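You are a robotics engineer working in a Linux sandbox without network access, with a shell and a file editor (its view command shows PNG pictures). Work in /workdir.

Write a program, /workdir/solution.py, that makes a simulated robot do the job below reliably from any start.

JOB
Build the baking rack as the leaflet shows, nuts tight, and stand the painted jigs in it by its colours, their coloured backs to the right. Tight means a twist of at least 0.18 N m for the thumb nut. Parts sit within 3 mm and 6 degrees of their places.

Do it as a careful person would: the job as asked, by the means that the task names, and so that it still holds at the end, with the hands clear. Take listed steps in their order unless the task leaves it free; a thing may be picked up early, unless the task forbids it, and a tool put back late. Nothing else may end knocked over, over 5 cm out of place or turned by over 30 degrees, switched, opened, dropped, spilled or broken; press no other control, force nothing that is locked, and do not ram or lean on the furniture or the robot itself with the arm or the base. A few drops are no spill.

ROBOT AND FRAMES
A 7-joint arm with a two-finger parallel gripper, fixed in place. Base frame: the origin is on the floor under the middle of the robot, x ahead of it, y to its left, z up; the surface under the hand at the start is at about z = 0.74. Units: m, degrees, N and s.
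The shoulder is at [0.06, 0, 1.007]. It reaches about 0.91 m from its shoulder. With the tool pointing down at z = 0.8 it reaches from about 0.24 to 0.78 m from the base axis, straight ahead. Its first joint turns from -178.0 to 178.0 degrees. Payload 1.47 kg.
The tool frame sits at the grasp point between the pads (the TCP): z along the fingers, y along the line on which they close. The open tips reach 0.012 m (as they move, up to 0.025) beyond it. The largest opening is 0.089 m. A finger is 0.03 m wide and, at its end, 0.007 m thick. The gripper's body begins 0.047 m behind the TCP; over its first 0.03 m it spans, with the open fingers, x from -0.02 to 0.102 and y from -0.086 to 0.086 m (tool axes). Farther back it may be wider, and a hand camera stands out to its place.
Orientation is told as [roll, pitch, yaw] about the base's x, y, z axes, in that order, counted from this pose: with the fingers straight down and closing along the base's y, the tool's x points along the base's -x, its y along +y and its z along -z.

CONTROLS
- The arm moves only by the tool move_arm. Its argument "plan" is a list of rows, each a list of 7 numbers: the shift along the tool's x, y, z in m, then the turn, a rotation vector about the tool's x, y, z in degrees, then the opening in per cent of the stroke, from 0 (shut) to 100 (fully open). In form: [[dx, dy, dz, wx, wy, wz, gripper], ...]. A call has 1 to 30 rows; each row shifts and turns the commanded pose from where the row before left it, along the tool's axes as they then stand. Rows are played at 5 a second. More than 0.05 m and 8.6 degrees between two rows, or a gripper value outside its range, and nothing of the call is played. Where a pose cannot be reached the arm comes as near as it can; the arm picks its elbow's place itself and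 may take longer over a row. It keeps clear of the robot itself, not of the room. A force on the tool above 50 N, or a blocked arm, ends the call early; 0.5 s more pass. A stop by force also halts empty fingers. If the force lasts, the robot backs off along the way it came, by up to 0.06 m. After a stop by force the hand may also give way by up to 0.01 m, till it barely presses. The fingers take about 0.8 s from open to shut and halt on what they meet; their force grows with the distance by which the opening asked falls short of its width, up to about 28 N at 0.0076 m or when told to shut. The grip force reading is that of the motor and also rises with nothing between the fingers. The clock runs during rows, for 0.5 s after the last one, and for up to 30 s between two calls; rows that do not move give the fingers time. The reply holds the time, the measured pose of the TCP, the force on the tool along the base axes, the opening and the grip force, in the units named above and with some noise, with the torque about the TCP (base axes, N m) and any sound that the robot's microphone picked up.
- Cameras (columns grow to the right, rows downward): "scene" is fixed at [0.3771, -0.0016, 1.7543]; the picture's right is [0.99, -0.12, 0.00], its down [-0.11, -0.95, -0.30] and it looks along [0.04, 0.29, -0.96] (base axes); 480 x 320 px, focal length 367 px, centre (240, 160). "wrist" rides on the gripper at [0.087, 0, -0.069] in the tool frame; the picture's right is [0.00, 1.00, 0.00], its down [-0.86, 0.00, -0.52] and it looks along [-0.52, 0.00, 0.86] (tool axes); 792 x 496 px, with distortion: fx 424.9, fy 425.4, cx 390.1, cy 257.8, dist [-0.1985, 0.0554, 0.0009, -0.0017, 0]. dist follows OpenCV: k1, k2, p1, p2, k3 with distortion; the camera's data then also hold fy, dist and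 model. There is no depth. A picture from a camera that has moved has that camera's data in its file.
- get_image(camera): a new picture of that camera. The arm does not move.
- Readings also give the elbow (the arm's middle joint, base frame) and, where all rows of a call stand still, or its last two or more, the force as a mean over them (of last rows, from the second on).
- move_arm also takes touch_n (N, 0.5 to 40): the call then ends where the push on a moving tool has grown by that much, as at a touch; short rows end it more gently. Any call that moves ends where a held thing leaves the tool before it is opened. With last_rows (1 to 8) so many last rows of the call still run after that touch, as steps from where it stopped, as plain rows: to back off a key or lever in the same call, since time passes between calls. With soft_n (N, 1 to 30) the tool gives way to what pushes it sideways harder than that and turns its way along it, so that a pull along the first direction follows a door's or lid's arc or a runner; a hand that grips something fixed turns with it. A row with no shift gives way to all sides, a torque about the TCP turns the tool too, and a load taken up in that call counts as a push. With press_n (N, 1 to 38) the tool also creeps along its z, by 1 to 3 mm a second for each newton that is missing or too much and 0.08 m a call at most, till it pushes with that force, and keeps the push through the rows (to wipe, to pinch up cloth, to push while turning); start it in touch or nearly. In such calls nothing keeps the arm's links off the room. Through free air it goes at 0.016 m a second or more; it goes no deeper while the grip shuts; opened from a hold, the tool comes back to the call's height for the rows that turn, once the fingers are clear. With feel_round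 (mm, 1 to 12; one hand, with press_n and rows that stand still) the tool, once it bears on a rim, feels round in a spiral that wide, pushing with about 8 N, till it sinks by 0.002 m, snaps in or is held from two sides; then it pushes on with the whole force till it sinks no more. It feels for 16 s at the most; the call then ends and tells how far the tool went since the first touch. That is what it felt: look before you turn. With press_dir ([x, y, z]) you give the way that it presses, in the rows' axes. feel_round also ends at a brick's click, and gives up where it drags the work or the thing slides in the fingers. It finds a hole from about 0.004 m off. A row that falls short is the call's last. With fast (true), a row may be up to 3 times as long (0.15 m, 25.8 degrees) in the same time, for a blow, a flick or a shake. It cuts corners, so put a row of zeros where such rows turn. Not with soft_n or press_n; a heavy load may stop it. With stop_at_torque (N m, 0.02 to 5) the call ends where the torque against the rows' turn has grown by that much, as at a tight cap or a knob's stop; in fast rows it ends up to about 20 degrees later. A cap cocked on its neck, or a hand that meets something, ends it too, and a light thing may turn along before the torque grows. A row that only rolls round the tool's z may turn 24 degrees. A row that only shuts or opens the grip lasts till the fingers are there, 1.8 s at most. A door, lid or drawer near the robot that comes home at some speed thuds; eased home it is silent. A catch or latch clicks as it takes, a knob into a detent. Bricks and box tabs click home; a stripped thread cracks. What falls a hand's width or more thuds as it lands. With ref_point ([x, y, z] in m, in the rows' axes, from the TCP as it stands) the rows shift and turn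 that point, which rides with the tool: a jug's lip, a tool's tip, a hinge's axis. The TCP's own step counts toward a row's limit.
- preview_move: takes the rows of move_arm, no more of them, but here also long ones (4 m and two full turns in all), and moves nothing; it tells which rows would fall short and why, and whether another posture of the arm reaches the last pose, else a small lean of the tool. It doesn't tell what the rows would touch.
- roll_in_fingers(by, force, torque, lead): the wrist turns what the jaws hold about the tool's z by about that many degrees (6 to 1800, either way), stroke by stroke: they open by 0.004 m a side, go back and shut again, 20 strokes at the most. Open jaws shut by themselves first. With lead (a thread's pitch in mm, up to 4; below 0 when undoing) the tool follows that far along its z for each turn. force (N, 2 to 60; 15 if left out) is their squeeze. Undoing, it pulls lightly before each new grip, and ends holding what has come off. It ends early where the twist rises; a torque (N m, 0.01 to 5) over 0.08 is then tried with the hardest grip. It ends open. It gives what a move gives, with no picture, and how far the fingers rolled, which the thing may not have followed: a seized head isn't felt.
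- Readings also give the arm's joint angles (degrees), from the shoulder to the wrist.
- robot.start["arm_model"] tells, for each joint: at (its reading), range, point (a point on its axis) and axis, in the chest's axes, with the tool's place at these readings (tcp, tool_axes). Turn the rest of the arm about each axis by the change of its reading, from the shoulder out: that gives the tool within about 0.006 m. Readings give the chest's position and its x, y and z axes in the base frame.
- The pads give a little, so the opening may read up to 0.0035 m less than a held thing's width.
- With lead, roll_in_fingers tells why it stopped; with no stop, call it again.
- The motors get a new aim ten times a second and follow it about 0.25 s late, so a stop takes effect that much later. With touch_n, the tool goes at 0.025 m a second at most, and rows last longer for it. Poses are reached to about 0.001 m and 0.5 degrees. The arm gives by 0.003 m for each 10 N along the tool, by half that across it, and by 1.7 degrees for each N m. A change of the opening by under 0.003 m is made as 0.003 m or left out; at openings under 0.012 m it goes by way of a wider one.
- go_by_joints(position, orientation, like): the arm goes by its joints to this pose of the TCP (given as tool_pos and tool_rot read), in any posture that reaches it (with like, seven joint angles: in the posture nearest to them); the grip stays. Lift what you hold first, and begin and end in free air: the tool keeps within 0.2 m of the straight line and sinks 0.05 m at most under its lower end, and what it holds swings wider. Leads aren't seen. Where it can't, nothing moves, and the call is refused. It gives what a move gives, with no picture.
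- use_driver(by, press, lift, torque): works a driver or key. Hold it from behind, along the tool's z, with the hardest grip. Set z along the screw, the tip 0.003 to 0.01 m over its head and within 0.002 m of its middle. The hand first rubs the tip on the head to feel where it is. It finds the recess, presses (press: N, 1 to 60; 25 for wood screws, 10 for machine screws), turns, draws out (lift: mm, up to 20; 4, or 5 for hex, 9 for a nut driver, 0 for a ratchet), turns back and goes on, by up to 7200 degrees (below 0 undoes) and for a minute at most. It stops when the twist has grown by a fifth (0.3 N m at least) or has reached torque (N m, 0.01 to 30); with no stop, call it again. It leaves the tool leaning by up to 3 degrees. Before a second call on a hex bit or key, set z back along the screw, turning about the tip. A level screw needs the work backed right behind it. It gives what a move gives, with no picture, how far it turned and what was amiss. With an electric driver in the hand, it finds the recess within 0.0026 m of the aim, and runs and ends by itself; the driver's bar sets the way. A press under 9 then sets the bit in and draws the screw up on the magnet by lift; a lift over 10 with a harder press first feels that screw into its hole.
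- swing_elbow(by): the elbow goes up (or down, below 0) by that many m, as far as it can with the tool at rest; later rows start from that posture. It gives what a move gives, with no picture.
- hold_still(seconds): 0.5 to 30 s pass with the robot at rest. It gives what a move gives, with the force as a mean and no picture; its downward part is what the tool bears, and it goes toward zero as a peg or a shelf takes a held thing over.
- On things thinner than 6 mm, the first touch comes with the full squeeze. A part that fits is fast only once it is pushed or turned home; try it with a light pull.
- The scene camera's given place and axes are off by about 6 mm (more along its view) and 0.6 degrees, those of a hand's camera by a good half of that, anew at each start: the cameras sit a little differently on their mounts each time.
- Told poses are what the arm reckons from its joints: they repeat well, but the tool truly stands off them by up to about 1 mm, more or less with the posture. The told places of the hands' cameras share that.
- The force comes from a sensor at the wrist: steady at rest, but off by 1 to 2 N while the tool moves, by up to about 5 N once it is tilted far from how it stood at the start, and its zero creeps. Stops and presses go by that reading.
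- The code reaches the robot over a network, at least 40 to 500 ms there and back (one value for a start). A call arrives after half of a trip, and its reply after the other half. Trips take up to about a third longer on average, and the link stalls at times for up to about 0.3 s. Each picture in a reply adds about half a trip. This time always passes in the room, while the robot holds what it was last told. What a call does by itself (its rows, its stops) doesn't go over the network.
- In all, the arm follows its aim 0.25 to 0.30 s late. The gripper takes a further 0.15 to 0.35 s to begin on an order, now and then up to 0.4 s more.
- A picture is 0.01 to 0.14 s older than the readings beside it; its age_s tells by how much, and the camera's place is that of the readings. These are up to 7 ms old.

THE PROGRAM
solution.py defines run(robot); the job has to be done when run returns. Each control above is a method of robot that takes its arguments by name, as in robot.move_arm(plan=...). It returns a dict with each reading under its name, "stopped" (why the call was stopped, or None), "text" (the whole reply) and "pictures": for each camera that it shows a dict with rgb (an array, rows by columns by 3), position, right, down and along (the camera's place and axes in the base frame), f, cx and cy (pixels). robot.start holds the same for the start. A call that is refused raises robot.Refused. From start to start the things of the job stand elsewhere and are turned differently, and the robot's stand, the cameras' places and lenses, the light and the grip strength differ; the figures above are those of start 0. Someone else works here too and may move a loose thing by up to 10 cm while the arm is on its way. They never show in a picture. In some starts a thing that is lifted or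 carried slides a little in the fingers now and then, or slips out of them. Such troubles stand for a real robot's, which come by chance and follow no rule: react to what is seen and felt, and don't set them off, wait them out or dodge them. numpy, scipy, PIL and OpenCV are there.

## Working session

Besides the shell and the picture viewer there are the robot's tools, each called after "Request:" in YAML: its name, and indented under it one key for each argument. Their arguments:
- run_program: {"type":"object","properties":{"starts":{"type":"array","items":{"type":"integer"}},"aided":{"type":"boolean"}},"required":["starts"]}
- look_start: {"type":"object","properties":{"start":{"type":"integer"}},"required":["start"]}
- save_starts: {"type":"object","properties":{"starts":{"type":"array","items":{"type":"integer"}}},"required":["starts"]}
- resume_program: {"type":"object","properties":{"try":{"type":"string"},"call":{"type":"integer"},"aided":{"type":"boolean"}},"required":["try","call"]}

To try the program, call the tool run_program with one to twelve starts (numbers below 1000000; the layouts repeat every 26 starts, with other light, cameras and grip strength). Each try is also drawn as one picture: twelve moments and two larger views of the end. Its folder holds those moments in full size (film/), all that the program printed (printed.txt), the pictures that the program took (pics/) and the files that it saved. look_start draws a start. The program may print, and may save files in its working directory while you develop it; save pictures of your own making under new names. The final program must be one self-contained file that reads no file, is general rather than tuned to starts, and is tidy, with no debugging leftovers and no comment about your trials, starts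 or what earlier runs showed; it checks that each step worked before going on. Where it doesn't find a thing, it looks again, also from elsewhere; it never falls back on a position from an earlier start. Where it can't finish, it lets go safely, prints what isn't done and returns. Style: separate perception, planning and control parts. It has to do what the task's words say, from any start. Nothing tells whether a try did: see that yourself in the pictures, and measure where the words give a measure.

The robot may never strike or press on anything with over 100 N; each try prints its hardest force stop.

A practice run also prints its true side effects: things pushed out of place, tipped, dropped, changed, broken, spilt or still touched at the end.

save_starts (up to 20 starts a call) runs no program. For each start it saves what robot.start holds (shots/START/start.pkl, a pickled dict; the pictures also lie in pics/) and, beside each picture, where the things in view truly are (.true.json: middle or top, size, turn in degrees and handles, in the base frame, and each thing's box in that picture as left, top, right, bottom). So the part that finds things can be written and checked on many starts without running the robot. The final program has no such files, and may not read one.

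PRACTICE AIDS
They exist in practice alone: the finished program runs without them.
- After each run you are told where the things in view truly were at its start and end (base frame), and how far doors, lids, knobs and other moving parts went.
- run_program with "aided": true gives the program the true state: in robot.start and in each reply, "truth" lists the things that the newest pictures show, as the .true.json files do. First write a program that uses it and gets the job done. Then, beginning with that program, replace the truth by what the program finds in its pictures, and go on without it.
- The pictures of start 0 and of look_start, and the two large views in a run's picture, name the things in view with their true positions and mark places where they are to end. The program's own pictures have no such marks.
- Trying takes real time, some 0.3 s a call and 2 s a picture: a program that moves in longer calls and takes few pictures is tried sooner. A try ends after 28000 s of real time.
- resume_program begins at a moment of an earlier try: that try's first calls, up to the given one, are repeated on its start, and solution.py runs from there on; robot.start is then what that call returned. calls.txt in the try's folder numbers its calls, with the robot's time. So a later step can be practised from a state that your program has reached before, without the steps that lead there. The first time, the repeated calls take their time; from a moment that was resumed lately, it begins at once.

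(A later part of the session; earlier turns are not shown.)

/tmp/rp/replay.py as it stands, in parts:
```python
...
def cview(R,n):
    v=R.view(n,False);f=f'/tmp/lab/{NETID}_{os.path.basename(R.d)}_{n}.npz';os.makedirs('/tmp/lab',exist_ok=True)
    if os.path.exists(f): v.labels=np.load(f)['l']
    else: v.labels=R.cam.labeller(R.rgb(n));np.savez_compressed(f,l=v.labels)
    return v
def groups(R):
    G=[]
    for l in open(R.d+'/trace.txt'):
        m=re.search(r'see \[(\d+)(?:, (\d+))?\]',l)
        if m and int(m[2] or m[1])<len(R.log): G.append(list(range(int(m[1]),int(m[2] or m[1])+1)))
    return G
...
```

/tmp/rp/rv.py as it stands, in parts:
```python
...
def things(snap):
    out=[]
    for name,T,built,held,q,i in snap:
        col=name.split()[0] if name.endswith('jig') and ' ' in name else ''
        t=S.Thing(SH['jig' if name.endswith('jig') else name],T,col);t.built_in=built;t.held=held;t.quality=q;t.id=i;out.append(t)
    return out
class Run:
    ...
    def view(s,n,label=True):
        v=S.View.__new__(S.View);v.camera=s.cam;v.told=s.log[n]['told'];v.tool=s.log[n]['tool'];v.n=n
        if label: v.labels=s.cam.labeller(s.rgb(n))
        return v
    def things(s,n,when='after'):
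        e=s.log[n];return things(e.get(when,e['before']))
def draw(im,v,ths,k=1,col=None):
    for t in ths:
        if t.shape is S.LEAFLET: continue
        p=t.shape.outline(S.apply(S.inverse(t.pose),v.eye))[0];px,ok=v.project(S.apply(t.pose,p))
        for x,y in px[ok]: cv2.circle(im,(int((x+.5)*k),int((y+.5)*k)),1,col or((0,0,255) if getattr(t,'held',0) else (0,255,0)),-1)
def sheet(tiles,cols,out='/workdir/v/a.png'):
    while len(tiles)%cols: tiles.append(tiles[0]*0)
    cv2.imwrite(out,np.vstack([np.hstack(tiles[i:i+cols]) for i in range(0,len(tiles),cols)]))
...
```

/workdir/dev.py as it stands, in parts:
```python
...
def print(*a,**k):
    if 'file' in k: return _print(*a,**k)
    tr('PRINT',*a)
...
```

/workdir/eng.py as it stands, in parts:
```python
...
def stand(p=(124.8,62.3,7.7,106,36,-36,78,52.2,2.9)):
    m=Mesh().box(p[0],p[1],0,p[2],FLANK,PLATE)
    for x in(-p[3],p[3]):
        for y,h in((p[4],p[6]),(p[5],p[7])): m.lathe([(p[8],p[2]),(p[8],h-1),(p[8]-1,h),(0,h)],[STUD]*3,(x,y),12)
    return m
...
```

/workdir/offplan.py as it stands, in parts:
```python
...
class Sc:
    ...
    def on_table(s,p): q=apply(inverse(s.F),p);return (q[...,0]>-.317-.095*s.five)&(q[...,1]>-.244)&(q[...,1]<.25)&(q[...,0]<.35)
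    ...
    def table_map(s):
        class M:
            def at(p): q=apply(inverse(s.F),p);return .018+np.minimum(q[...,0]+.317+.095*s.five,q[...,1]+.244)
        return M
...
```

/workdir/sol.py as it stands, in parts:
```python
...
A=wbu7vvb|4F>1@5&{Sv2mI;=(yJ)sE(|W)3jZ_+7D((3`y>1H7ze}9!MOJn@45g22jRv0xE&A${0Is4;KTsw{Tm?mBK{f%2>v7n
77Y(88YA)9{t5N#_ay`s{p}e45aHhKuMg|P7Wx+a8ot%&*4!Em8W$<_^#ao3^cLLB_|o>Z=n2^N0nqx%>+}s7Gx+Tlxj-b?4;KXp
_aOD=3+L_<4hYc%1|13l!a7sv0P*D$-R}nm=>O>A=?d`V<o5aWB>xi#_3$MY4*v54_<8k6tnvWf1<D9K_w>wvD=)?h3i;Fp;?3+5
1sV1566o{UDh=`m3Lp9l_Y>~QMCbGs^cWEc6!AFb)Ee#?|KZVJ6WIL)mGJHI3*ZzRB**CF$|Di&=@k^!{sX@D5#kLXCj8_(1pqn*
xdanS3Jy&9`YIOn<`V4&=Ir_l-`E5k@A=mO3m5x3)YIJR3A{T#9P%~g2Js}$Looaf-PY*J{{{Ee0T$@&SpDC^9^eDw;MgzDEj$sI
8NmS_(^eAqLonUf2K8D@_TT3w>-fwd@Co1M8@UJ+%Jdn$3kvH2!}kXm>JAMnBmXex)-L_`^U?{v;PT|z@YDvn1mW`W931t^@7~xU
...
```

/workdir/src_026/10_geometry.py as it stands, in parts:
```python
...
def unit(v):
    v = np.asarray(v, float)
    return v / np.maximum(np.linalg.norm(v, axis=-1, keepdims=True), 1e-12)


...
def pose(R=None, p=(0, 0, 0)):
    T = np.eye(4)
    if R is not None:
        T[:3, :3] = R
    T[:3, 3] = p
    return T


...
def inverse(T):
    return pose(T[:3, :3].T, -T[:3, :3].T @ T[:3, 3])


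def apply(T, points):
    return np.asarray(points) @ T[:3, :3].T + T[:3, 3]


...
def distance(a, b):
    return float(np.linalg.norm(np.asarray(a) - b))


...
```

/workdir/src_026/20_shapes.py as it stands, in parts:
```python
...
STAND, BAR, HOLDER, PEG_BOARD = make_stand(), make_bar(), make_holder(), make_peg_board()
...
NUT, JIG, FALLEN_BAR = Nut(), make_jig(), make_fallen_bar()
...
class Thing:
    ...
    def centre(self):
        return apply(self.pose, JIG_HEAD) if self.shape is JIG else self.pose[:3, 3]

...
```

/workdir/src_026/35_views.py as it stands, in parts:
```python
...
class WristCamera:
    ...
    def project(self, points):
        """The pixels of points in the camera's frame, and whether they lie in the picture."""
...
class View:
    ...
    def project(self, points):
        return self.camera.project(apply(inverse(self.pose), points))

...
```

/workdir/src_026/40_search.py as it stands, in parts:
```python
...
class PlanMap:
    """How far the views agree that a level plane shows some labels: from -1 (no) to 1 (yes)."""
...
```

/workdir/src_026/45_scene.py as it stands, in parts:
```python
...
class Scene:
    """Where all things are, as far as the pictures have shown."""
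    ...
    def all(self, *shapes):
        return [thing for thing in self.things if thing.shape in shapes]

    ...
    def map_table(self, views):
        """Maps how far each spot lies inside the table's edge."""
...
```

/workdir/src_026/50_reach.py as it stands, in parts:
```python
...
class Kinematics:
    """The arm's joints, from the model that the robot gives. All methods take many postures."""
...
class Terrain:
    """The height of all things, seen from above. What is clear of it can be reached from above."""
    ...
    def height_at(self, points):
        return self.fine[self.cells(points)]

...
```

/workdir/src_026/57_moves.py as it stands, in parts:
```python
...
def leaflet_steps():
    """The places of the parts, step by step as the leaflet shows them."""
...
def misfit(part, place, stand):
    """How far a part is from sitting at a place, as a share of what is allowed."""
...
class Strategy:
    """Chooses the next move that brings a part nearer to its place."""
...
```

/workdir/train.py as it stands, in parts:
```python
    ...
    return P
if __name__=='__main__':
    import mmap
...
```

```bash
cd /workdir; cat src/40_search.py | sed -n '1,50p;79,245p'
```

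```text
# ======================================================================================
# Perception: finding things
# ======================================================================================

NOMINAL_TABLE_HEIGHT = 0.74
RESTING = trust((6 * MM, 6 * MM, 0.01 * MM), (0.01, 0.01, 10))


class PlanMap:
    """How far the views agree that a level plane shows some labels: from -1 (no) to 1 (yes)."""

    CELL = 4 * MM

    def __init__(self, views, labels, height, centre, radius, against=-1):
        steps = np.arange(-radius, radius, self.CELL)
        self.origin = np.array([centre[0] - radius, centre[1] - radius, height])
        points = self.origin + np.dstack([*np.meshgrid(steps + radius, steps + radius),
                                          np.zeros((len(steps),) * 2)])
        total = weights = 0
        for view in views:
            pixels, seen = view.unhidden(points)
            shown = view.label_at(pixels)
            seen &= shown & (labels | against) != 0
            total = total + seen * np.where(shown & labels, 1, -1)
            weights = weights + seen
        self.values = (total / (weights + 0.1)).astype(np.float32)

    def at(self, points):
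        cells = np.clip(np.round((points - self.origin) / self.CELL).astype(int), 0, len(self.values) - 1)
        return self.values[cells[..., 1], cells[..., 0]]

    def take_rectangle(self, length, width):
        """The pose and score of the best rectangle of that size, which then leaves the map."""
        size, best = len(self.values), (-np.inf,)
        inner = tuple(int(side / self.CELL / 2) * 2 + 1 for side in (length, width))
        outer = (inner[0] + 4, inner[1] + 4)
        for yaw in np.arange(0, 180, 3.0):
            turn = cv2.getRotationMatrix2D((size / 2, size / 2), yaw, 1)
            turned = cv2.warpAffine(self.values, turn, (size, size))
            inside, both = (cv2.boxFilter(turned, -1, box, normalize=False) for box in (inner, outer))
            scores = inside / np.prod(inner) - 0.3 * (both - inside) / (np.prod(outer) - np.prod(inner))
            _, score, _, at = cv2.minMaxLoc(scores)
            if score > best[0]:
                best = score, yaw, cv2.invertAffineTransform(turn) @ (*at, 1)
        score, yaw, at = best
        corners = cv2.boxPoints((tuple(at), inner, yaw))
        cv2.fillConvexPoly(self.values, np.round(corners).astype(np.int32), -0.5)
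        return flat_pose(*(self.origin + self.CELL * np.append(at, 0)), yaw), score


def match_faces(views, shape, turns, places, blocks):
    """For many poses at once: how much of the surface falls on pixels with its labels."""
    points = np.einsum("nij,kj->nki", turns, shape.marks) + places[:, None]
    normals = np.einsum("nij,kj->nki", turns, shape.mark_normals)
    scores = np.zeros(len(turns))
    for view in views:
        if view.unhidden(places[:1], blocks)[1][0]:
            pixels, seen = view.project(points)
            labels = view.label_at(pixels)
            worth = np.select([labels & shape.mark_labels != 0, labels & (shape.body | FINGER) != 0],
                              [1, 0.1], -1)
            facing = np.maximum(normals @ unit(view.eye - places[0]), 0)
            scores += (worth * facing * seen).sum(axis=1)
    return scores


def free_fits(views, shape, point, blocks):
    """The best fits, turned any way, of a small part of which only a point within it is known."""
    rng = np.random.default_rng(0)
    anchor = JIG_HEAD if shape is JIG else np.zeros(3)
    turns = Rotation.random(700 if shape is JIG else 250, rng).as_matrix()
    anchors = np.tile(point, (len(turns), 1))
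    if shape is LONG_SPACER:
        anchors[1:] += turns[1:, :, 2] * rng.uniform(-0.02, 0.02, (len(turns) - 1, 1))
    for spread in (1, 0.7, 0.45, 0.3, 0):
        scores = match_faces(views[:4], shape, turns, anchors - turns @ anchor, blocks)
        best = []
        for k in np.argsort(-scores)[:200]:
            axes = slice(None) if shape is JIG else slice(2, 3)
            if all(np.abs(turns[k] - turns[j])[:, axes].max() > 0.25 for j in best):
                best.append(k)
            if len(best) == 8:
                break
        if spread:
            jitter = rng.normal(size=(len(best), 40, 6)) * spread
            jitter[:, 0] = 0
            anchors = (anchors[best, None] + 3.5 * MM * jitter[..., :3]).reshape(-1, 3)
            turns = (Rotation.from_rotvec(0.25 * jitter[..., 3:].reshape(-1, 3)).as_matrix()
                     @ np.repeat(turns[best], 40, axis=0))
    return [fit(views, shape, pose(turns[k], anchors[k] - turns[k] @ anchor), blocks=blocks) for k in best[:3]]


def resting_fits(views, shape, point, blocks, ground):
    """The best fits of a small part that rests near the point on a level top at this height."""
    anchor = JIG_HEAD if shape is JIG else np.zeros(3)
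    steps = np.linspace(-1, 1, 5) * (0.02 if shape is LONG_SPACER else 0.007)
    spots = point + np.array([(x, y, 0) for x in steps for y in steps])
    starts = []
    for turn in resting_turns(shape):
        turns = np.array([rot(Z, yaw) @ turn for yaw in range(0, 360, 360 if abs(turn[2, 2]) > 0.99 else 15)])
        turns, places = np.repeat(turns, len(spots), axis=0), (spots - (turns @ anchor)[:, None]).reshape(-1, 3)
        places[:, 2] = ground - (shape.skin @ turn[2]).min()
        scores = match_faces(views[:4], shape, turns, places, blocks)
        starts.append(pose(turns[scores.argmax()], places[scores.argmax()]))
    prior = trust((6 * MM, 6 * MM, 0.1 * MM), (1, 1, 10)) if shape is JIG else RESTING
    return [fit(views, shape, start, prior, (14, 9, 6, 4, 3, 3), blocks) for start in starts]


def nearest_views(views, point, blocks, count=6):
    """Views that show the point from near by, and from different sides."""
    left, chosen = [view for view in views if view.unhidden(point[None], blocks)[1][0]], []

    def cost(view):
        apart = min((angle_between(view.eye - point, other.eye - point) for other in chosen), default=25)
        return distance(view.eye, point) + 0.008 * max(0, 25 - apart)

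    while left and len(chosen) < count:
        left.sort(key=cost)
        chosen.append(left.pop(0))
    return chosen


def give_depth(views, point):
    """Whether the views see the point from sides that differ enough to tell how far away it is."""
    return any(angle_between(first.eye - point, second.eye - point) > 15
               for first, second in itertools.combinations(views, 2))


def jig_colour(views, place):
    points = apply(place, JIG.marks[JIG.mark_labels == PAINT])
    labels = np.concatenate([view.label_at(view.project(points)[0]) for view in views])
    return max(COLOURS, key=lambda name: np.count_nonzero(labels == COLOURS[name]))


def share_showing(labels, views, part, blocks):
    """The share of the part's visible surface at whose place the views show one of the labels."""
    points, normals = apply(part.pose, part.shape.marks), part.shape.mark_normals @ part.pose[:3, :3].T
    showing = total = 0
    for view in views:
        pixels, seen = view.unhidden(points, blocks)
        seen &= normals @ unit(view.eye - part.centre) > 0.3
        showing += np.count_nonzero(view.label_at(pixels[seen]) & labels)
        total += np.count_nonzero(seen)
    return showing / (total + 5)


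def cover(mask, view, thing):
    """Marks the pixels that a small part accounts for."""
    pixels, seen = view.project(apply(thing.pose, thing.shape.points[::2]))
    if seen.any():
        hull = cv2.convexHull(np.round(pixels).astype(np.int32))
        cv2.fillConvexPoly(mask, hull, 1)
        cv2.polylines(mask, [hull], True, 1, 5)


KINDS = ((BRASS | BRASS_END, (LONG_SPACER, SHORT_SPACER)), (KNURL | NUT_TOP, (NUT,)),
         (PAINT | BELLY | EYE, (JIG,)))


def unexplained(view, labels, things):
    """Per pixel: 1 where it shows the labels, -1 where not, 0 where a known small part is."""
    known = np.zeros(view.labels.shape[1:], np.uint8)
    for thing in things:
        if thing.shape in SMALL_PARTS:
            cover(known, view, thing)
    region = cv2.morphologyEx(view.region(labels), cv2.MORPH_CLOSE, np.ones((9, 9), np.uint8))
    return np.where(known, 0, 2 * region.astype(np.int8) - 1).astype(np.int8)


def blob_rays(view, votes, table):
    """Points at all likely heights on the rays through the unexplained blobs of one view."""
    solid = cv2.morphologyEx((votes > 0).astype(np.uint8), cv2.MORPH_OPEN, np.ones((5, 5), np.uint8))
    _, _, stats, centroids = cv2.connectedComponentsWithStats(solid)
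    heights = table + np.arange(0.005, 0.115, 0.003)
    rays = [view.pose[:3, :3] @ view.camera.ray(centroid)
            for centroid, area in zip(centroids[1:], stats[1:, cv2.CC_STAT_AREA]) if area > 60]
    return [view.eye + ray * ((heights - view.eye[2]) / ray[2])[:, None] for ray in rays if ray[2] < 0]


def discover(views, things, wanted, table, allowed, identify):
    """The parts of the wanted shapes that are not yet among `things`.

    `allowed` tests their places, and `identify` gives the part that best fits at a point."""
    blocks = Blocks(thing for thing in things if thing.shape not in SMALL_PARTS)
    found = []
    for labels, shapes in KINDS:
        refuted = []
        for _ in range(30 if set(shapes) & set(wanted) else 0):
            votes = [unexplained(view, labels, things + found) for view in views]
            rays = [ray for view, vote in zip(views, votes) for ray in blob_rays(view, vote, table)]
            if not rays:
                break
            points = np.vstack(rays)
            ayes = noes = 0
            for view, vote in zip(views, votes):
                pixels, seen = view.unhidden(points, blocks)
                soft = cv2.blur(vote.astype(np.float32), (13, 13))
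                value = seen * cv2.remap(soft, pixels[None].astype(np.float32), None, 0)[0]
                ayes, noes = ayes + np.maximum(value, 0), noes + np.maximum(-value, 0)
            scores = np.where(allowed(points) & (ayes > 1.2), (ayes - 2 * noes) / (ayes + noes + 1), 0)
            for point in refuted:
                scores[np.linalg.norm(points - point, axis=1) < 0.015] = 0
            if scores.max() < 0.15:
                break
            point = points[scores.argmax()]
            near = nearest_views(views, point, blocks)
            thing = identify(shapes, point, near, blocks)
            apart = all(distance(thing.centre, other.centre) > 0.008 for other in things + found
                        if other.shape in SMALL_PARTS)
            filled = give_depth(near, point) and share_showing(thing.shape.body, near, thing, blocks) > 0.8
            if thing.quality > GOOD_FIT - 0.17 * filled and apart:
                found.append(thing)
            else:
                refuted.append(point)
    return found
```

```bash
cd /workdir; cat > near.py <<'E'
"""near.py RUN x,y,z [t0 t1] [k] : crops of the k closest pictures of a point (base frame), with labels"""
import sys,rv,numpy as np,cv2,sol as S,vis
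def crops(r,p,t0,t1,k,h=110,lab=True,z=1.8):
    R=rv.Run(r);C=[];T=[]
    for n,e in enumerate(R.log[:len(R.files)]):
        v=R.view(n,False);px,ok=v.project(p[None])
        if ok[0] and t0<=e['t']<=t1 and 50<px[0,0]<740 and 40<px[0,1]<400: C.append((S.distance(v.eye,p),n,px[0],v.eye))
    ch=[]
    for c in sorted(C,key=lambda c:c[0]):
        if all(S.distance(c[3],o[3])>.04 for o in ch) and len(ch)<k: ch.append(c)
    for d,n,px,_ in ch:
        v=R.view(n,lab);im=R.rgb(n)[...,::-1].copy();ims=[im]
        if lab: l=np.array(vis.PAL,np.uint8)[v.labels[0]][...,::-1].copy();rv.draw(l,v,R.things(n));ims.append(l)
        for im in ims:
            c=cv2.resize(cv2.getRectSubPix(im,(2*h,2*h),tuple(map(float,px))),None,fx=z,fy=z);cv2.putText(c,f'{r} {n} t{R.log[n]["t"]:.0f}',(3,16),0,.5,(255,255,255),2);T.append(c)
    return T
if __name__=='__main__':
    a=sys.argv;rv.sheet(crops(a[1],np.array(eval(a[2])),float(a[3]),float(a[4]),int(a[5])),4)
E
python - <<'E'
from near import *
T=crops('26_217',np.array([.527,.317,.775]),2030,3500,4)+crops('26_224',np.array([.465,.412,.775]),0,3500,4)
rv.sheet(T,4)
E
```

```text
(no output)
```

View /workdir/v/a.png

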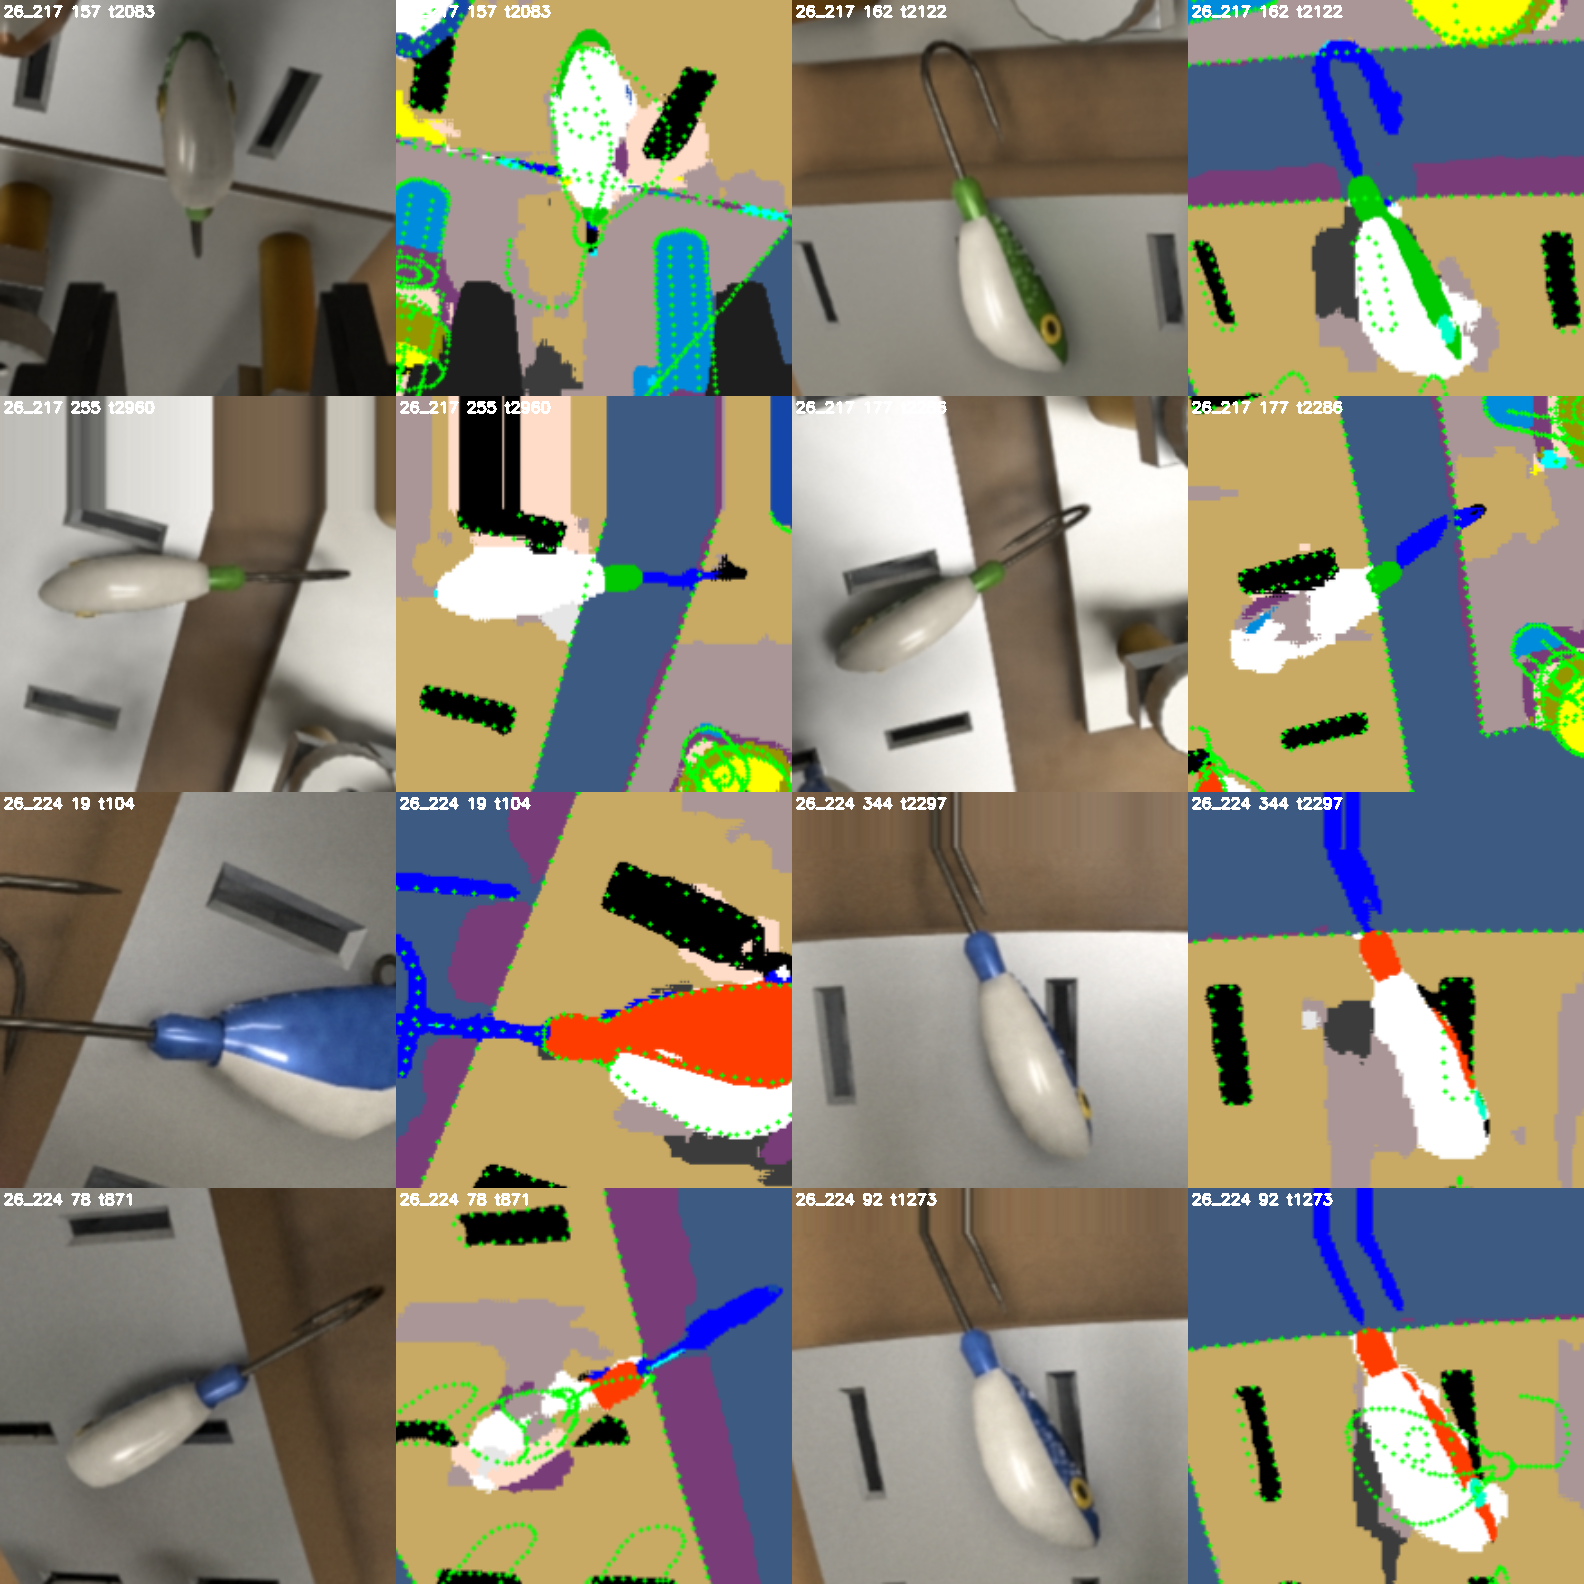

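```bash
cd /workdir; python - <<'E'
from near import *
for r in('26_221','26_222','26_780024','26_217','26_224'):
    R=rv.Run(r);ths=R.things(len(R.log)-1);st=[t for t in ths if t.shape is S.STAND][0]
    print(r,[(t.name,(t.centre*1e3).round().tolist(),(S.apply(S.inverse(st.pose),t.centre)*1e3).round().tolist(),t.pose[2,:3].round(2).tolist(),round(t.quality,2)) for t in ths if t.shape is S.JIG and t.centre[2]<.8])
    U={}
    for e in R.log[-40:]:
        for u in e['truth'] or []:
            if 'jig' in u['name'] and u['centre'][2]<.78: U[tuple(u['centre'])]=(u['name'][:5],u['yaw'],u['tilt'],u['foot_top_z'])
    print('   ',U)
E
cat offplan.py; cat pv.py | head -30
```

```text
26_221 [('bronze jig', [614.0, 566.0, 746.0], [-232.0, 264.0, 6.0], [-0.09, 1.0, 0.03], np.float64(0.6))]
    {(0.59, 0.568, 0.745): ('bronz', 95.0, 90, [0.735, 0.755])}
26_222 [('blue jig', [648.0, 146.0, 754.0], [89.0, -7.0, 14.0], [0.05, -1.0, 0.02], np.float64(-0.12)), ('blue jig', [638.0, 145.0, 754.0], [83.0, -14.0, 14.0], [-0.0, -1.0, -0.05], np.float64(0.31))]
    {(0.371, 0.374, 0.745): ('bronz', -34.0, 90, [0.735, 0.755]), (0.655, 0.132, 0.752): ('blue ', 37.0, 88, [0.742, 0.763]), (0.393, 0.424, 0.745): ('green', 96.0, 90, [0.735, 0.755]), (0.365, 0.445, 0.745): ('green', 95.0, 90, [0.735, 0.755]), (0.359, 0.401, 0.745): ('bronz', -36.0, 90, [0.735, 0.755]), (0.519, 0.022, 0.761): ('bronz', 180.0, 90, [0.751, 0.771]), (0.518, 0.022, 0.745): ('bronz', 180.0, 90, [0.735, 0.755]), (0.504, 0.023, 0.745): ('bronz', -175.0, 90, [0.735, 0.755])}
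26_780024 [('pink jig', [546.0, 580.0, 746.0], [-159.0, 101.0, 6.0], [-0.13, 0.99, 0.01], np.float64(0.73))]
    {(0.56, 0.561, 0.745): ('pink ', -133.0, 90, [0.735, 0.755])}
26_217 []
    {(0.53, 0.317, 0.771): ('green', -175.0, 80, [0.749, 0.794])}
26_224 []
    {(0.465, 0.409, 0.771): ('blue ', -171.0, 80, [0.749, 0.794])}
import os;os.environ['OPENBLAS_NUM_THREADS']='1'
from sol import *
import pickle,time,sys
SH={'stand':STAND,'bar':BAR,'holder':HOLDER,'board':PEG_BOARD,'board2':OTHER_BOARD,'leaflet':LEAFLET,'short':SHORT_SPACER,'long':LONG_SPACER,'nut':NUT}
def load(i,f='/workdir/fit2.pkl'):
    A=pickle.load(open(f,'rb'))[i or 100]
    th=[Thing(SH.get(k,JIG),T.copy(),'' if k in SH else k) for k,T,sc in A if not(k=='nut' and sc<.45)]
    L=[t for t in th if t.shape is LEAFLET][0];th.append(Thing(LEAFLET,L.pose@pose(p=(.62,0,0))))
    for t in th:
        if t.shape in SMALL_PARTS:
            if t.shape is not JIG and abs(t.pose[2,2])>.995: t.pose[:3,:3]=turn_onto(t.pose[:3,2],Z*np.sign(t.pose[2,2]))@t.pose[:3,:3]
            low=t.skin[:,2].min()-.74
            if low<.002: t.pose[2,3]-=low
    return th,Kinematics(pickle.load(open(f'/workdir/shots/{i}/start.pkl','rb')))
class Sc:
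    table=.74
    def __init__(s,th,i): s.things=th;s.five=i==5;s.stand=s.all(STAND)[0];s.F=s.all(LEAFLET)[0].pose@pose(p=(.014-.095*(i==5),-.1243,0))
    def all(s,*sh): return [t for t in s.things if t.shape in sh]
    def on_table(s,p): q=apply(inverse(s.F),p);return (q[...,0]>-.317-.095*s.five)&(q[...,1]>-.244)&(q[...,1]<.25)&(q[...,0]<.35)
    @property
    def table_map(s):
        class M:
            def at(p): q=apply(inverse(s.F),p);return .018+np.minimum(q[...,0]+.317+.095*s.five,q[...,1]+.244)
        return M
    def others(s,*t): return [x for x in s.things if x not in t]
    def in_work_area(s,p): return apply(inverse(s.F),p)[...,0]<.345
    slots=Scene.slots
tilt=lambda T:round(np.degrees(np.arccos(-T[2,2]*.9999)))
def desc(p):
    if p is None: return 'None'
    if isinstance(p,Roll): return f'roll/{p.cost:.1f}'
    if isinstance(p,Slide): return f"{'pull' if p.grasp else 'drag'}{distance(p.end[:3,3],p.pick.tool[:3,3])*1e3:.0f},{turn_between(p.end,p.pick.tool):.0f}/{p.cost:.1f}"
    return f"{'F' if p.goal.final else p.goal.base.shape.name[0].upper() if p.goal.base else 'T'}{tilt(p.pick.tool)}>{tilt(p.place.tool)}/{p.cost:.1f}"
def swung(st,part,shift):
    "crude physics of a drag: the tail gives way"
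    ter=st.planner(part).terrain;sk=thinned(part.skin,2*MM);c=part.centre;g=ter.height_at(c);a=0
    M=lambda s,a:pose(rot(Z,a),c+s*shift)@pose(p=-c)
    for s in np.linspace(0,1,int(np.linalg.norm(shift)/.002)+2):
        a=min((a,a+4,a-4),key=lambda b:(ter.height_at(apply(M(s,b),sk))>np.maximum(sk[:,2],g)+MM).sum()+1.5*(b!=a))
    return M(1,a)
if __name__=='__main__':
  for i in map(int,sys.argv[1:]):
    th,kin=load(i);sc=Sc(th,i);steps=leaflet_steps();st=Strategy(kin,sc,steps);t0=time.time();out=[];q=kin.home
    for step in steps:
        todo=list(step);log=[];n=0
        while todo:
            n+=1
            if not st.parts_for(todo): out.append('none:'+todo[0].shape.name);[setattr(p,'part',1) for p in todo];break
            m=st.next_move(todo) if n<6*len(step) else None
            if not m: pickle.dump(([(t.name,t.pose,t.built_in) for t in th],0),open(f'v/fail{i}.pkl','wb'));log.append('FAIL%s'%[(apply(inverse(sc.F),t.centre)*1e3).round().tolist() for t in st.parts_for(todo)]);[setattr(p,'part',1) for p in todo];break
            if m.cost>2.5 and not(m.part.shape is JIG and m.cost<4 and m.goal.final) or isinstance(m,Slide): log.append(m.part.name[:2]+str(th.index(m.part))+':'+desc(m))
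            m.part.handled+=.25 if isinstance(m,Slide) and not m.grasp else 1
            if isinstance(m,Slide):
                M=m.end@inverse(m.pick.tool)
                if not m.grasp: M=swung(st,m.part,M[:3,3])
                for t in ([sc.stand]+[t for t in th if t.built_in] if m.grasp else [m.part]): t.pose=M@t.pose
                if m.grasp: sc.stand.handled+=1;log[-1]+='>%.0f'%(st.overreach(sc.stand.pose)*1e3)
                continue
            P=st.planner(m.part)
            for k,(a,b,h) in enumerate(((q,m.pick.posture,hand_between(.03,.03)),(m.pick.posture,m.place.posture,P.loaded_hand(m.grasp)))):
                if not P.reach.route(a,b,h,1): log.append('NOROUTE%d'%(k+1));pickle.dump((P.reach,a,b,h),open(f'v/route{i}_{k}.pkl','wb'))
            q=m.place.posture;m.part.pose=m.goal.pose@(inverse(JIG_ENTERING)@JIG_IN_SLOT if m.part.shape is JIG and m.goal.base else np.eye(4))
            if m.goal.final: pl=min(todo,key=lambda p:distance(st.spot(p),m.part.pose[:3,3]));todo.remove(pl);m.part.built_in=True;pl.part=m.part
        if log: out.append(' '.join(log))
    print(i,'%.0fs'%(time.time()-t0),' | '.join(out),flush=True)
from offplan import *
ims=[]
for i in map(int,sys.argv[1:]):
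    th,kin=load(i);sc=Sc(th,i);T=Terrain(th,.74,kin.shoulder)
    xs=np.arange(-.45,.45,.002);ys=np.arange(.2,-.6,-.002);P=apply(sc.F,np.dstack([*np.meshgrid(xs,ys),np.zeros((len(ys),len(xs)))]))
    h=T.height_at(P)-.74;im=cv2.applyColorMap(np.uint8(np.clip(h/.05,0,1)*255),cv2.COLORMAP_JET);im[h<.001]=200;im[(h<.001)&~sc.on_table(P)]=120
    s=apply(inverse(sc.F),kin.shoulder);cv2.circle(im,(int((s[0]+.45)/.002),int((.2-s[1])/.002)),6,(0,0,0),-1);cv2.putText(im,str(i),(5,20),0,.7,(255,255,255),2);ims.append(im)
cv2.imwrite('v/a.png',np.vstack([np.hstack(ims[k:k+3]) for k in range(0,len(ims),3)]))
```

```bash
cd /workdir; cat replay.py; cat src/50_reach.py | sed -n 1,215p
```

```text
"""replay.py RUN.. : redo all scene updates of a run with the present code; errors against the truth"""
import sys,re,os,pickle,hashlib,time,numpy as np
os.environ['OMP_NUM_THREADS']='1'
from rv import *
from sol import *
def mid(t): return apply(t.pose,(0,0,{BAR:.014,STAND:.039,FALLEN_BAR:.009}.get(t.shape,0)))
def tname(t): return {BAR:'slotted bar',FALLEN_BAR:'slotted bar',STAND:'baking stand',NUT:'thumb nut'}.get(t.shape,t.name.replace('jig','bait fish jig'))
def mmv(v): return (np.asarray(v)*1e3).round(1).tolist()
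NETID=hashlib.md5(S.LABELLER_WEIGHTS.encode()).hexdigest()[:6]
def cview(R,n):
    v=R.view(n,False);f=f'/tmp/lab/{NETID}_{os.path.basename(R.d)}_{n}.npz';os.makedirs('/tmp/lab',exist_ok=True)
    if os.path.exists(f): v.labels=np.load(f)['l']
    else: v.labels=R.cam.labeller(R.rgb(n));np.savez_compressed(f,l=v.labels)
    return v
def groups(R):
    G=[]
    for l in open(R.d+'/trace.txt'):
        m=re.search(r'see \[(\d+)(?:, (\d+))?\]',l)
        if m and int(m[2] or m[1])<len(R.log): G.append(list(range(int(m[1]),int(m[2] or m[1])+1)))
    return G
def replay(r,verbose=True,upto=9999,hook=None):
    R=Run(r);G=groups(R);R.cam.correction=np.eye(4);sc=Scene(R.cam,np.array([.06,0,1.007]));V=[cview(R,n) for n in G[0]]
    st=[t for t in R.things(G[0][0]) if t.shape is STAND][0]
    calibrate(R.cam,V[:2],[],(30,20,12,6,3));assert sc.find_stand(V[:2],st.centre,.27) or sc.find_stand(V[:4],st.centre,.27)
    sc.find_furniture(V[:6]);sc.find_furniture(V);prev=None;seen={};stats=dict(n=0,lost=0,bad=0,e=[],removed=0,ghost=0)
    for g in G:
        if g[0]>upto: break
        held=None
        if prev is not None:
            V=[cview(R,n) for n in g];B={t.id:t for t in R.things(g[0],'before')}
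            for t in prev:
                b=B.get(t.id)
                if b is not None and not b.held and b.built_in==t.built_in and np.allclose(b.pose,t.pose,atol=1e-5): continue
                m=min((m for m in sc.things if m.shape is t.shape and m not in done),key=lambda m:distance(m.centre,t.centre),default=None)
                if m is not None and distance(m.centre,t.centre)>.02: m=None
                if b is None:
                    if m: sc.things.remove(m)
                    continue
                if m is None: m=Thing(b.shape,b.pose,b.colour);sc.things.append(m)
                if b.shape is not STAND and not b.built_in: m.views=[];m.handled+=1
                m.pose,m.built_in=b.pose,b.built_in;done.append(m)
                if b.held: held=m;m.pose=[a for a in R.things(g[0]) if a.held][0].pose
        old={t:t.centre.copy() for t in sc.things}
        if hook: hook(R,sc,g,V)
        sc.update(V,held);prev=R.things(g[-1]);done=[];out=[]
        out+=[f'-{t.name}' for t in old if t not in sc.things];stats['removed']+=len(out)
        out+=[f'+{t.name}{mmv(apply(inverse(sc.stand.pose),t.centre))}q{t.quality:.2f}' for t in sc.things if t not in old and g is not G[0]]
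        T=[u for u in R.log[g[-1]]['truth'] or [] if any(k in u['name'] for k in('jig','spacer','thumb','slotted','baking stand')) and max(u['size'])<.3]
        for u in T:
            t=min((t for t in sc.things if tname(t)==u['name']),key=lambda t:distance(mid(t),u['centre']),default=None)
            if held and tname(held)==u['name'] and distance(mid(held),u['centre'])<.02 or t and t.built_in: continue
            e=None if t is None else mid(t)-u['centre'];key=(u['name'],tuple(np.round(np.array(u['centre'])*200)));stats['n']+=1
            if e is None or np.linalg.norm(e)>.015: m='LOST';stats['lost']+=1
            else:
                a=angle_between(t.pose[:3,2],Z);da=abs(a-u['tilt']) if t.shape in(JIG,NUT) else 0 if t.shape is FALLEN_BAR else abs(min(a,180-a)-min(u['tilt'],180-u['tilt']))
                m=f"{mmv(e)}/{da:.0f}q{t.quality:.2f}" if np.linalg.norm(e)>(.003 if t.shape is JIG else .0022) or da>8 else '';stats['bad']+=bool(m);stats['e'].append(np.linalg.norm(e))
            if m!=seen.get(key,'') and not(m and m!='LOST' and seen.get(key,'') not in('','LOST')): out.append(f"{u['name'].replace('bait fish ','').replace('thumb ','')}@{np.round(apply(inverse(sc.stand.pose),u['centre'])*1e3).astype(int).tolist()}t{u['tilt']:.0f}:{m or 'ok'}")
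            seen[key]=m
        if out and verbose: print(g[0],g[-1] if len(g)>1 else '',f'miss{sc.missing()}',' '.join(out).replace(', ',','))
    stats['e']=round(float(np.mean(stats['e']))*1e3,2);print(r,stats,'cpu %.0f'%time.process_time(),flush=True);return R,sc
if __name__=='__main__':
    for r in sys.argv[1:]:
        if r[0]!='-': replay(r,'-q' not in sys.argv)
# ======================================================================================
# Planning: where the arm can be
# ======================================================================================

FULL_OPENING = 0.0888
WRIST_SETBACK, WRIST_OFFSET = 0.247, 0.076        # of the wrist: behind the TCP, and from the tool's axis
EASY_REACH = 0.688                                # from the shoulder, for a hand that points straight down


class Kinematics:
    """The arm's joints, from the model that the robot gives. All methods take many postures."""

    FREE = [0, 1, 3, 4, 5, 6]                     # the third joint is chosen, not solved for

    def __init__(self, start):
        model = start["arm_model"]
        chest = pose(np.array(start["chest axes"]).T, start["chest position"])
        self.home, self.limits = np.array(model["at"]), np.array(model["range"])
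        self.points = apply(chest, model["point"])
        self.axes = unit(model["axis"]) @ chest[:3, :3].T
        self.tool = chest @ pose(axes_from(model["tool_axes"][2], model["tool_axes"][0]), model["tcp"])
        self.shoulder = self.points[1]
        self.known_postures = {}
        self.refused = []                         # postures that the arm did not get to
        self.span = distance(self.points[1], self.points[3]) + distance(self.points[3], self.points[5])

    def forward(self, postures):
        """The tool's poses, and a point on each joint's axis and its direction."""
        angles = np.radians(postures - self.home)[..., None, None]
        skews = np.cross(np.eye(3), self.axes[:, None])
        steps = np.tile(np.eye(4), (len(postures), 7, 1, 1))
        steps[..., :3, :3] += np.sin(angles) * skews + (1 - np.cos(angles)) * (skews @ skews)
        steps[..., :3, 3] = self.points - (steps[..., :3, :3] @ self.points[..., None])[..., 0]
        for k in range(1, 7):
            steps[:, k] = steps[:, k - 1] @ steps[:, k]
        points = (steps[..., :3, :3] @ self.points[..., None])[..., 0] + steps[..., :3, 3]
        return steps[:, 6] @ self.tool, points, (steps[..., :3, :3] @ self.axes[..., None])[..., 0]

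    def solve(self, target, seeds, rounds=22):
        """The postures near the seeds that put the tool on the target, and which of them do."""
        postures = np.array(seeds, float)
        for _ in range(rounds):
            tools, points, axes = self.forward(postures)
            turn = target[:3, :3] @ tools[:, :3, :3].transpose(0, 2, 1)
            angle = np.arccos(np.clip((np.einsum("nii->n", turn) - 1) / 2, -1, 1))
            turn = unit((turn - turn.transpose(0, 2, 1))[:, (2, 0, 1), (1, 2, 0)]) * angle[:, None]
            error = np.hstack([target[:3, 3] - tools[:, :3, 3], 0.25 * turn])
            slopes = np.dstack([np.cross(axes, tools[:, None, :3, 3] - points), 0.25 * axes])[:, self.FREE]
            if np.abs(error).max() < 0.02 * MM:
                break
            step = np.linalg.solve(slopes @ slopes.transpose(0, 2, 1) + 1e-4 * np.eye(6),
                                   slopes @ error[..., None])[..., 0]
            step *= np.minimum(1, 0.5 / (np.abs(step).max(axis=1, keepdims=True) + 1e-9))
            postures[:, self.FREE] += np.degrees(step)
            postures = (postures + 180) % 360 - 180
        valid = (np.linalg.norm(error, axis=1) < 0.5 * MM) & (self.slack(postures).min(axis=1) > 3)
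        return postures, valid

    def slack(self, postures):
        return np.minimum(postures - self.limits[:, 0], self.limits[:, 1] - postures)

    def tool_at(self, posture):
        return self.forward(posture[None])[0][0]

    def postures_near(self, target):
        """As `postures`, but for any target close to this one."""
        key = (*np.round(target[:3, :3] * 8).ravel(), *np.round(target[:3, 3] / 0.025))
        if key not in self.known_postures:
            self.known_postures[key] = self.postures(target)[:4]
        return self.known_postures[key]

    def postures(self, target, swivels=(0, 30, -30, 60, -60)):
        """Postures that reach the target, each with a cost, the easiest first."""
        if distance(apply(target, -WRIST_SETBACK * Z), self.shoulder) > self.span + WRIST_OFFSET:
            return []
        bearing = heading(target[:3, 3] - self.shoulder)
        seeds = [(bearing - swivel / 2, 15, swivel, 95, roll, bend, spin)
                 for swivel in swivels
                 for roll, bend in ((0, 70), (80, 60), (-80, 60), (0, -30)) for spin in (-90, 90)]
        postures, valid = self.solve(target, seeds)
        postures = postures[valid][np.unique(np.round(postures[valid] / 3), axis=0, return_index=True)[1]]
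        costs = ((postures[:, 2] / 60) ** 2 + (postures[:, 4] / 90) ** 2 + (postures[:, 6] / 200) ** 2
                 + (np.maximum(0, 1 - self.slack(postures) / 25) ** 2).sum(axis=1) * 3
                 + np.maximum(0, 1 - postures[:, 3] / 45) * 3 + np.maximum(0, postures[:, 3] - 148) / 12
                 + (postures[:, 1] < -60) * 2)
        return [(costs[k], postures[k]) for k in np.argsort(costs)]

    def undersides(self, postures):
        """Points on the underside of the links beyond the upper arm."""
        _, points, axes = self.forward(postures)
        elbow, wrist = points[:, 3], points[:, 5]
        balls = [elbow + share * (wrist - elbow) for share in (0, 0.2, 0.4)]
        balls += [wrist - back * axes[:, 4] for back in (0.05, 0.1, 0.16, 0.22)]
        balls += [wrist + side * axes[:, 5] for side in (-0.025, 0.025)]
        ball = np.vstack([circle(60, 0, count=10), circle(44, -44, count=8), [(0, 0, -62)]]) * MM
        return (np.stack(balls, axis=1)[:, :, None] + ball).reshape(-1, 3)


def block_points(blocks, spacing):
    """Points all over blocks that are given by their x, y and z ranges in millimetres."""
    points = []
    for ranges in np.reshape(blocks, (-1, 3, 2)):
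        steps = [np.linspace(low, high, int(abs(high - low) / spacing) + 2) for low, high in ranges]
        grid = np.stack(np.meshgrid(*steps), axis=-1).reshape(-1, 3)
        points.append(grid[(grid[..., None] == ranges).any(axis=(1, 2))] * MM)
    return np.vstack(points)


@dataclass
class Hand:
    """Points on the hand, in the tool's frame: close together on the fingers, fewer on the rest."""
    corners: np.ndarray
    fingers: np.ndarray
    rest: np.ndarray

    def holding(self, points):
        return Hand(self.corners, self.fingers, np.vstack([self.rest, thinned(points, 8 * MM)]))

    def lowest(self, tool):
        return min(apply(tool, points)[:, 2].min() for points in (self.corners, self.rest))


@functools.lru_cache(64)
def hand_between(narrow, wide, margin=0):
    """The hand with its fingers anywhere between two openings, `margin` millimetres stouter."""
    inner, outer = narrow / 2 / MM, wide / 2 / MM + margin
    tip, root = fingertip(narrow) / MM, fingertip(wide) / MM
    rest = [(-23, 23, -52, 52, -80, -36), (-38, 38, -52, 52, -150, -72),                 # body
            (-57, -30, -19, 19, -112, -73), (-43, 43, -43, 43, -292, -145),
            (76, 112, -22, 22, -94, -56), (32, 92, -19, 19, -125, -87),                  # camera
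            (-18, 18, -outer - 45, outer + 45, -90, root - 53)]                          # linkage
    pads, fingers = [], []
    for side in (1, -1):
        pads.append((-15 - margin, 15 + margin, side * inner, side * (outer + 7.6), root - 38, tip))
        fingers += [(-11 - margin, 11 + margin, side * (inner + 7), side * (outer + 13), root - 38, root - 14),
                    (-19 - margin, 19 + margin, side * (inner + 2), side * (outer + 25), root - 56, root - 35)]
    return Hand(block_points(pads + fingers, 100),
                np.vstack([block_points(pads, 3.5), block_points(fingers, 6)]), block_points(rest, 14))


ROBOT_FOOT = Shape("robot's foot").block(75, 75, 300, 330, 0).finish(8)


class Terrain:
    """The height of all things, seen from above. What is clear of it can be reached from above."""

    def __init__(self, things, table, robot):
        foot = Thing(ROBOT_FOOT, pose(p=(*robot[:2], table)))
        points = np.vstack([thing.skin for thing in [*things, foot]])
        self.origin = points[:, :2].min(axis=0) - 12 * MM
        self.size = ((points[:, :2].max(axis=0) - self.origin) / MM + 12).astype(np.int32)   # in millimetres
        heights = np.full(self.size.prod(), table, np.float32)
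        np.maximum.at(heights, self.cells(points), points[:, 2].astype(np.float32))
        self.fine, self.coarse = (
            cv2.dilate(heights.reshape(self.size[::-1]), cv2.getStructuringElement(cv2.MORPH_ELLIPSE, size))
            .ravel() for size in ((4, 4), (15, 15)))

    def cells(self, points):
        column, row = (np.clip((points[..., k] - self.origin[k]) / MM, 0, self.size[k] - 1).astype(np.int32)
                       for k in (0, 1))
        return row * self.size[0] + column

    def height_at(self, points):
        return self.fine[self.cells(points)]

    def gaps(self, poses, points, heights):
        """For each pose, the least height of the points over the terrain."""
        placed = points @ poses[:, :3, :3].transpose(0, 2, 1) + poses[:, None, :3, 3]
        return (placed[..., 2] - heights[self.cells(placed)]).min(axis=1, initial=1)

    def clears(self, tools, hand, gap=0.0):
        """For each pose of the tool, whether the hand is clear of everything."""
        left = np.arange(len(tools))
        for points, heights, least in ((hand.corners, self.fine, 0), (hand.rest, self.coarse, 3 * MM),
                                       (hand.fingers, self.fine, 0)):
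            left = left[self.gaps(tools[left], points, heights) > least + gap]
        return np.isin(np.arange(len(tools)), left)


TRAVEL_HEIGHT = 0.145         # over the table, of the lowest point of the hand and of what it holds


@dataclass
class Station:
    """A pose of the tool, and a free pose above it with the posture for that."""
    tool: np.ndarray
    above: np.ndarray
    posture: np.ndarray
    cost: float
    opening: float = 0.0


class Reach:
    """Finds postures and routes among a fixed set of things."""

    def __init__(self, kinematics, things, table):
        self.kinematics, self.table = kinematics, table
        self.terrain = Terrain(things, table, kinematics.shoulder)

    def links_clear(self, postures):
        points = self.kinematics.undersides(np.array(postures))
        return self.terrain.gaps(np.eye(4)[None], points, self.terrain.coarse)[0] > 0

    def station(self, tool, hand):
        """How to come straight down to this pose from the travel height; None if there is no way."""
        rise = max(0.0, self.table + TRAVEL_HEIGHT - hand.lowest(tool))
        for cost, posture in self.kinematics.postures_near(tool):
            way = [posture]
            for share in (0, 0.3, 0.65, 1):
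                solved, valid = self.kinematics.solve(shifted(tool, share * rise * Z), way[-1:], 7)
                if not valid[0] or np.abs(solved[0] - way[-1]).max() > 45:
                    break
                way.append(solved[0])
            else:
                if self.links_clear(way[1:]) and all(np.abs(way[-1] - refused).max() > 12
```

```bash
cd /workdir; cat > scn.py <<'E'
"""scene of a run at picture n, for planning offline"""
from replay import *
import offplan as OP
def load(r,n=-1):
    R=Run(r);n%=len(R.log);lay=int(R.d.split('start')[1])%26;sc=Scene(R.cam,np.array([.06,0,1.007]));sc.table=R.log[n]['table'];sc.things=R.things(n);sc.stand=sc.all(STAND)[0]
    f=f'/tmp/lab/map_{r}.pkl'
    if os.path.exists(f): m=PlanMap.__new__(PlanMap);m.origin,m.values=pickle.load(open(f,'rb'));sc.table_map=m
    else: sc.map_table([cview(R,k) for k in groups(R)[0]]);pickle.dump((sc.table_map.origin,sc.table_map.values),open(f,'wb'))
    kin=Kinematics(pickle.load(open(f'/workdir/shots/{lay}/start.pkl','rb')));steps=leaflet_steps()
    for p in itertools.chain(*steps):
        for t in sc.things:
            if t.built_in and t.shape is p.shape and misfit(t,p,sc.stand)<1: p.part=t
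    return R,sc,Strategy(kin,sc,steps)
def top(sc,c,h=.15,px=.0006,name='',marks=()):
    T=Terrain(sc.things,sc.table,np.array([.06,0,1]));s=np.arange(-h,h,px);A=sc.stand.pose[:3,:3]*(1 if sc.stand.pose[0,0]>0 else [-1,-1,1]);P=c+np.dstack([*np.meshgrid(s,-s),np.zeros((len(s),)*2)])@A.T
    z=T.height_at(P)-sc.table;im=cv2.applyColorMap(np.uint8(np.clip(z/.09,0,1)*255),cv2.COLORMAP_JET);im[z<.001]=200;im[(z<.001)&~sc.on_table(P)]=150;im[(z<.001)&(sc.table_map.at(P)<0)]=90
    q=lambda p:tuple(int(v) for v in(((p-c)@A)[:2]*[1,-1]+h)/px)
    cv2.arrowedLine(im,q(c+.08*unit((np.array([.06,0,0])-c)*[1,1,0])),q(c+.12*unit((np.array([.06,0,0])-c)*[1,1,0])),(0,0,0),2);cv2.putText(im,name+' r%.0f'%(distance(c[:2],(.06,0))*1e3),(5,20),0,.6,(255,255,255),2)
    for a,b in marks: cv2.arrowedLine(im,q(a),q(b),(255,0,255),2)
    return im
E
python - <<'E'
from scn import *
T=[]
for r,n in(('26_221',-1),('26_222',-1),('26_780024',-1)):
    R,sc,st=load(r,n);p=[t for t in sc.all(JIG) if t.centre[2]<.76][0];T.append(top(sc,p.centre,name=r))
from near import crops
for r,p,t0 in(('26_221',(.6,.567,.745),1900),('26_222',(.65,.138,.752),2100),('26_780024',(.555,.568,.745),3000)):
    T.append(cv2.resize(crops(r,np.array(p),t0,3500,1,140,False)[0],T[0].shape[:2]))
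sheet(T,3)
E
```

```text
(no output)
```

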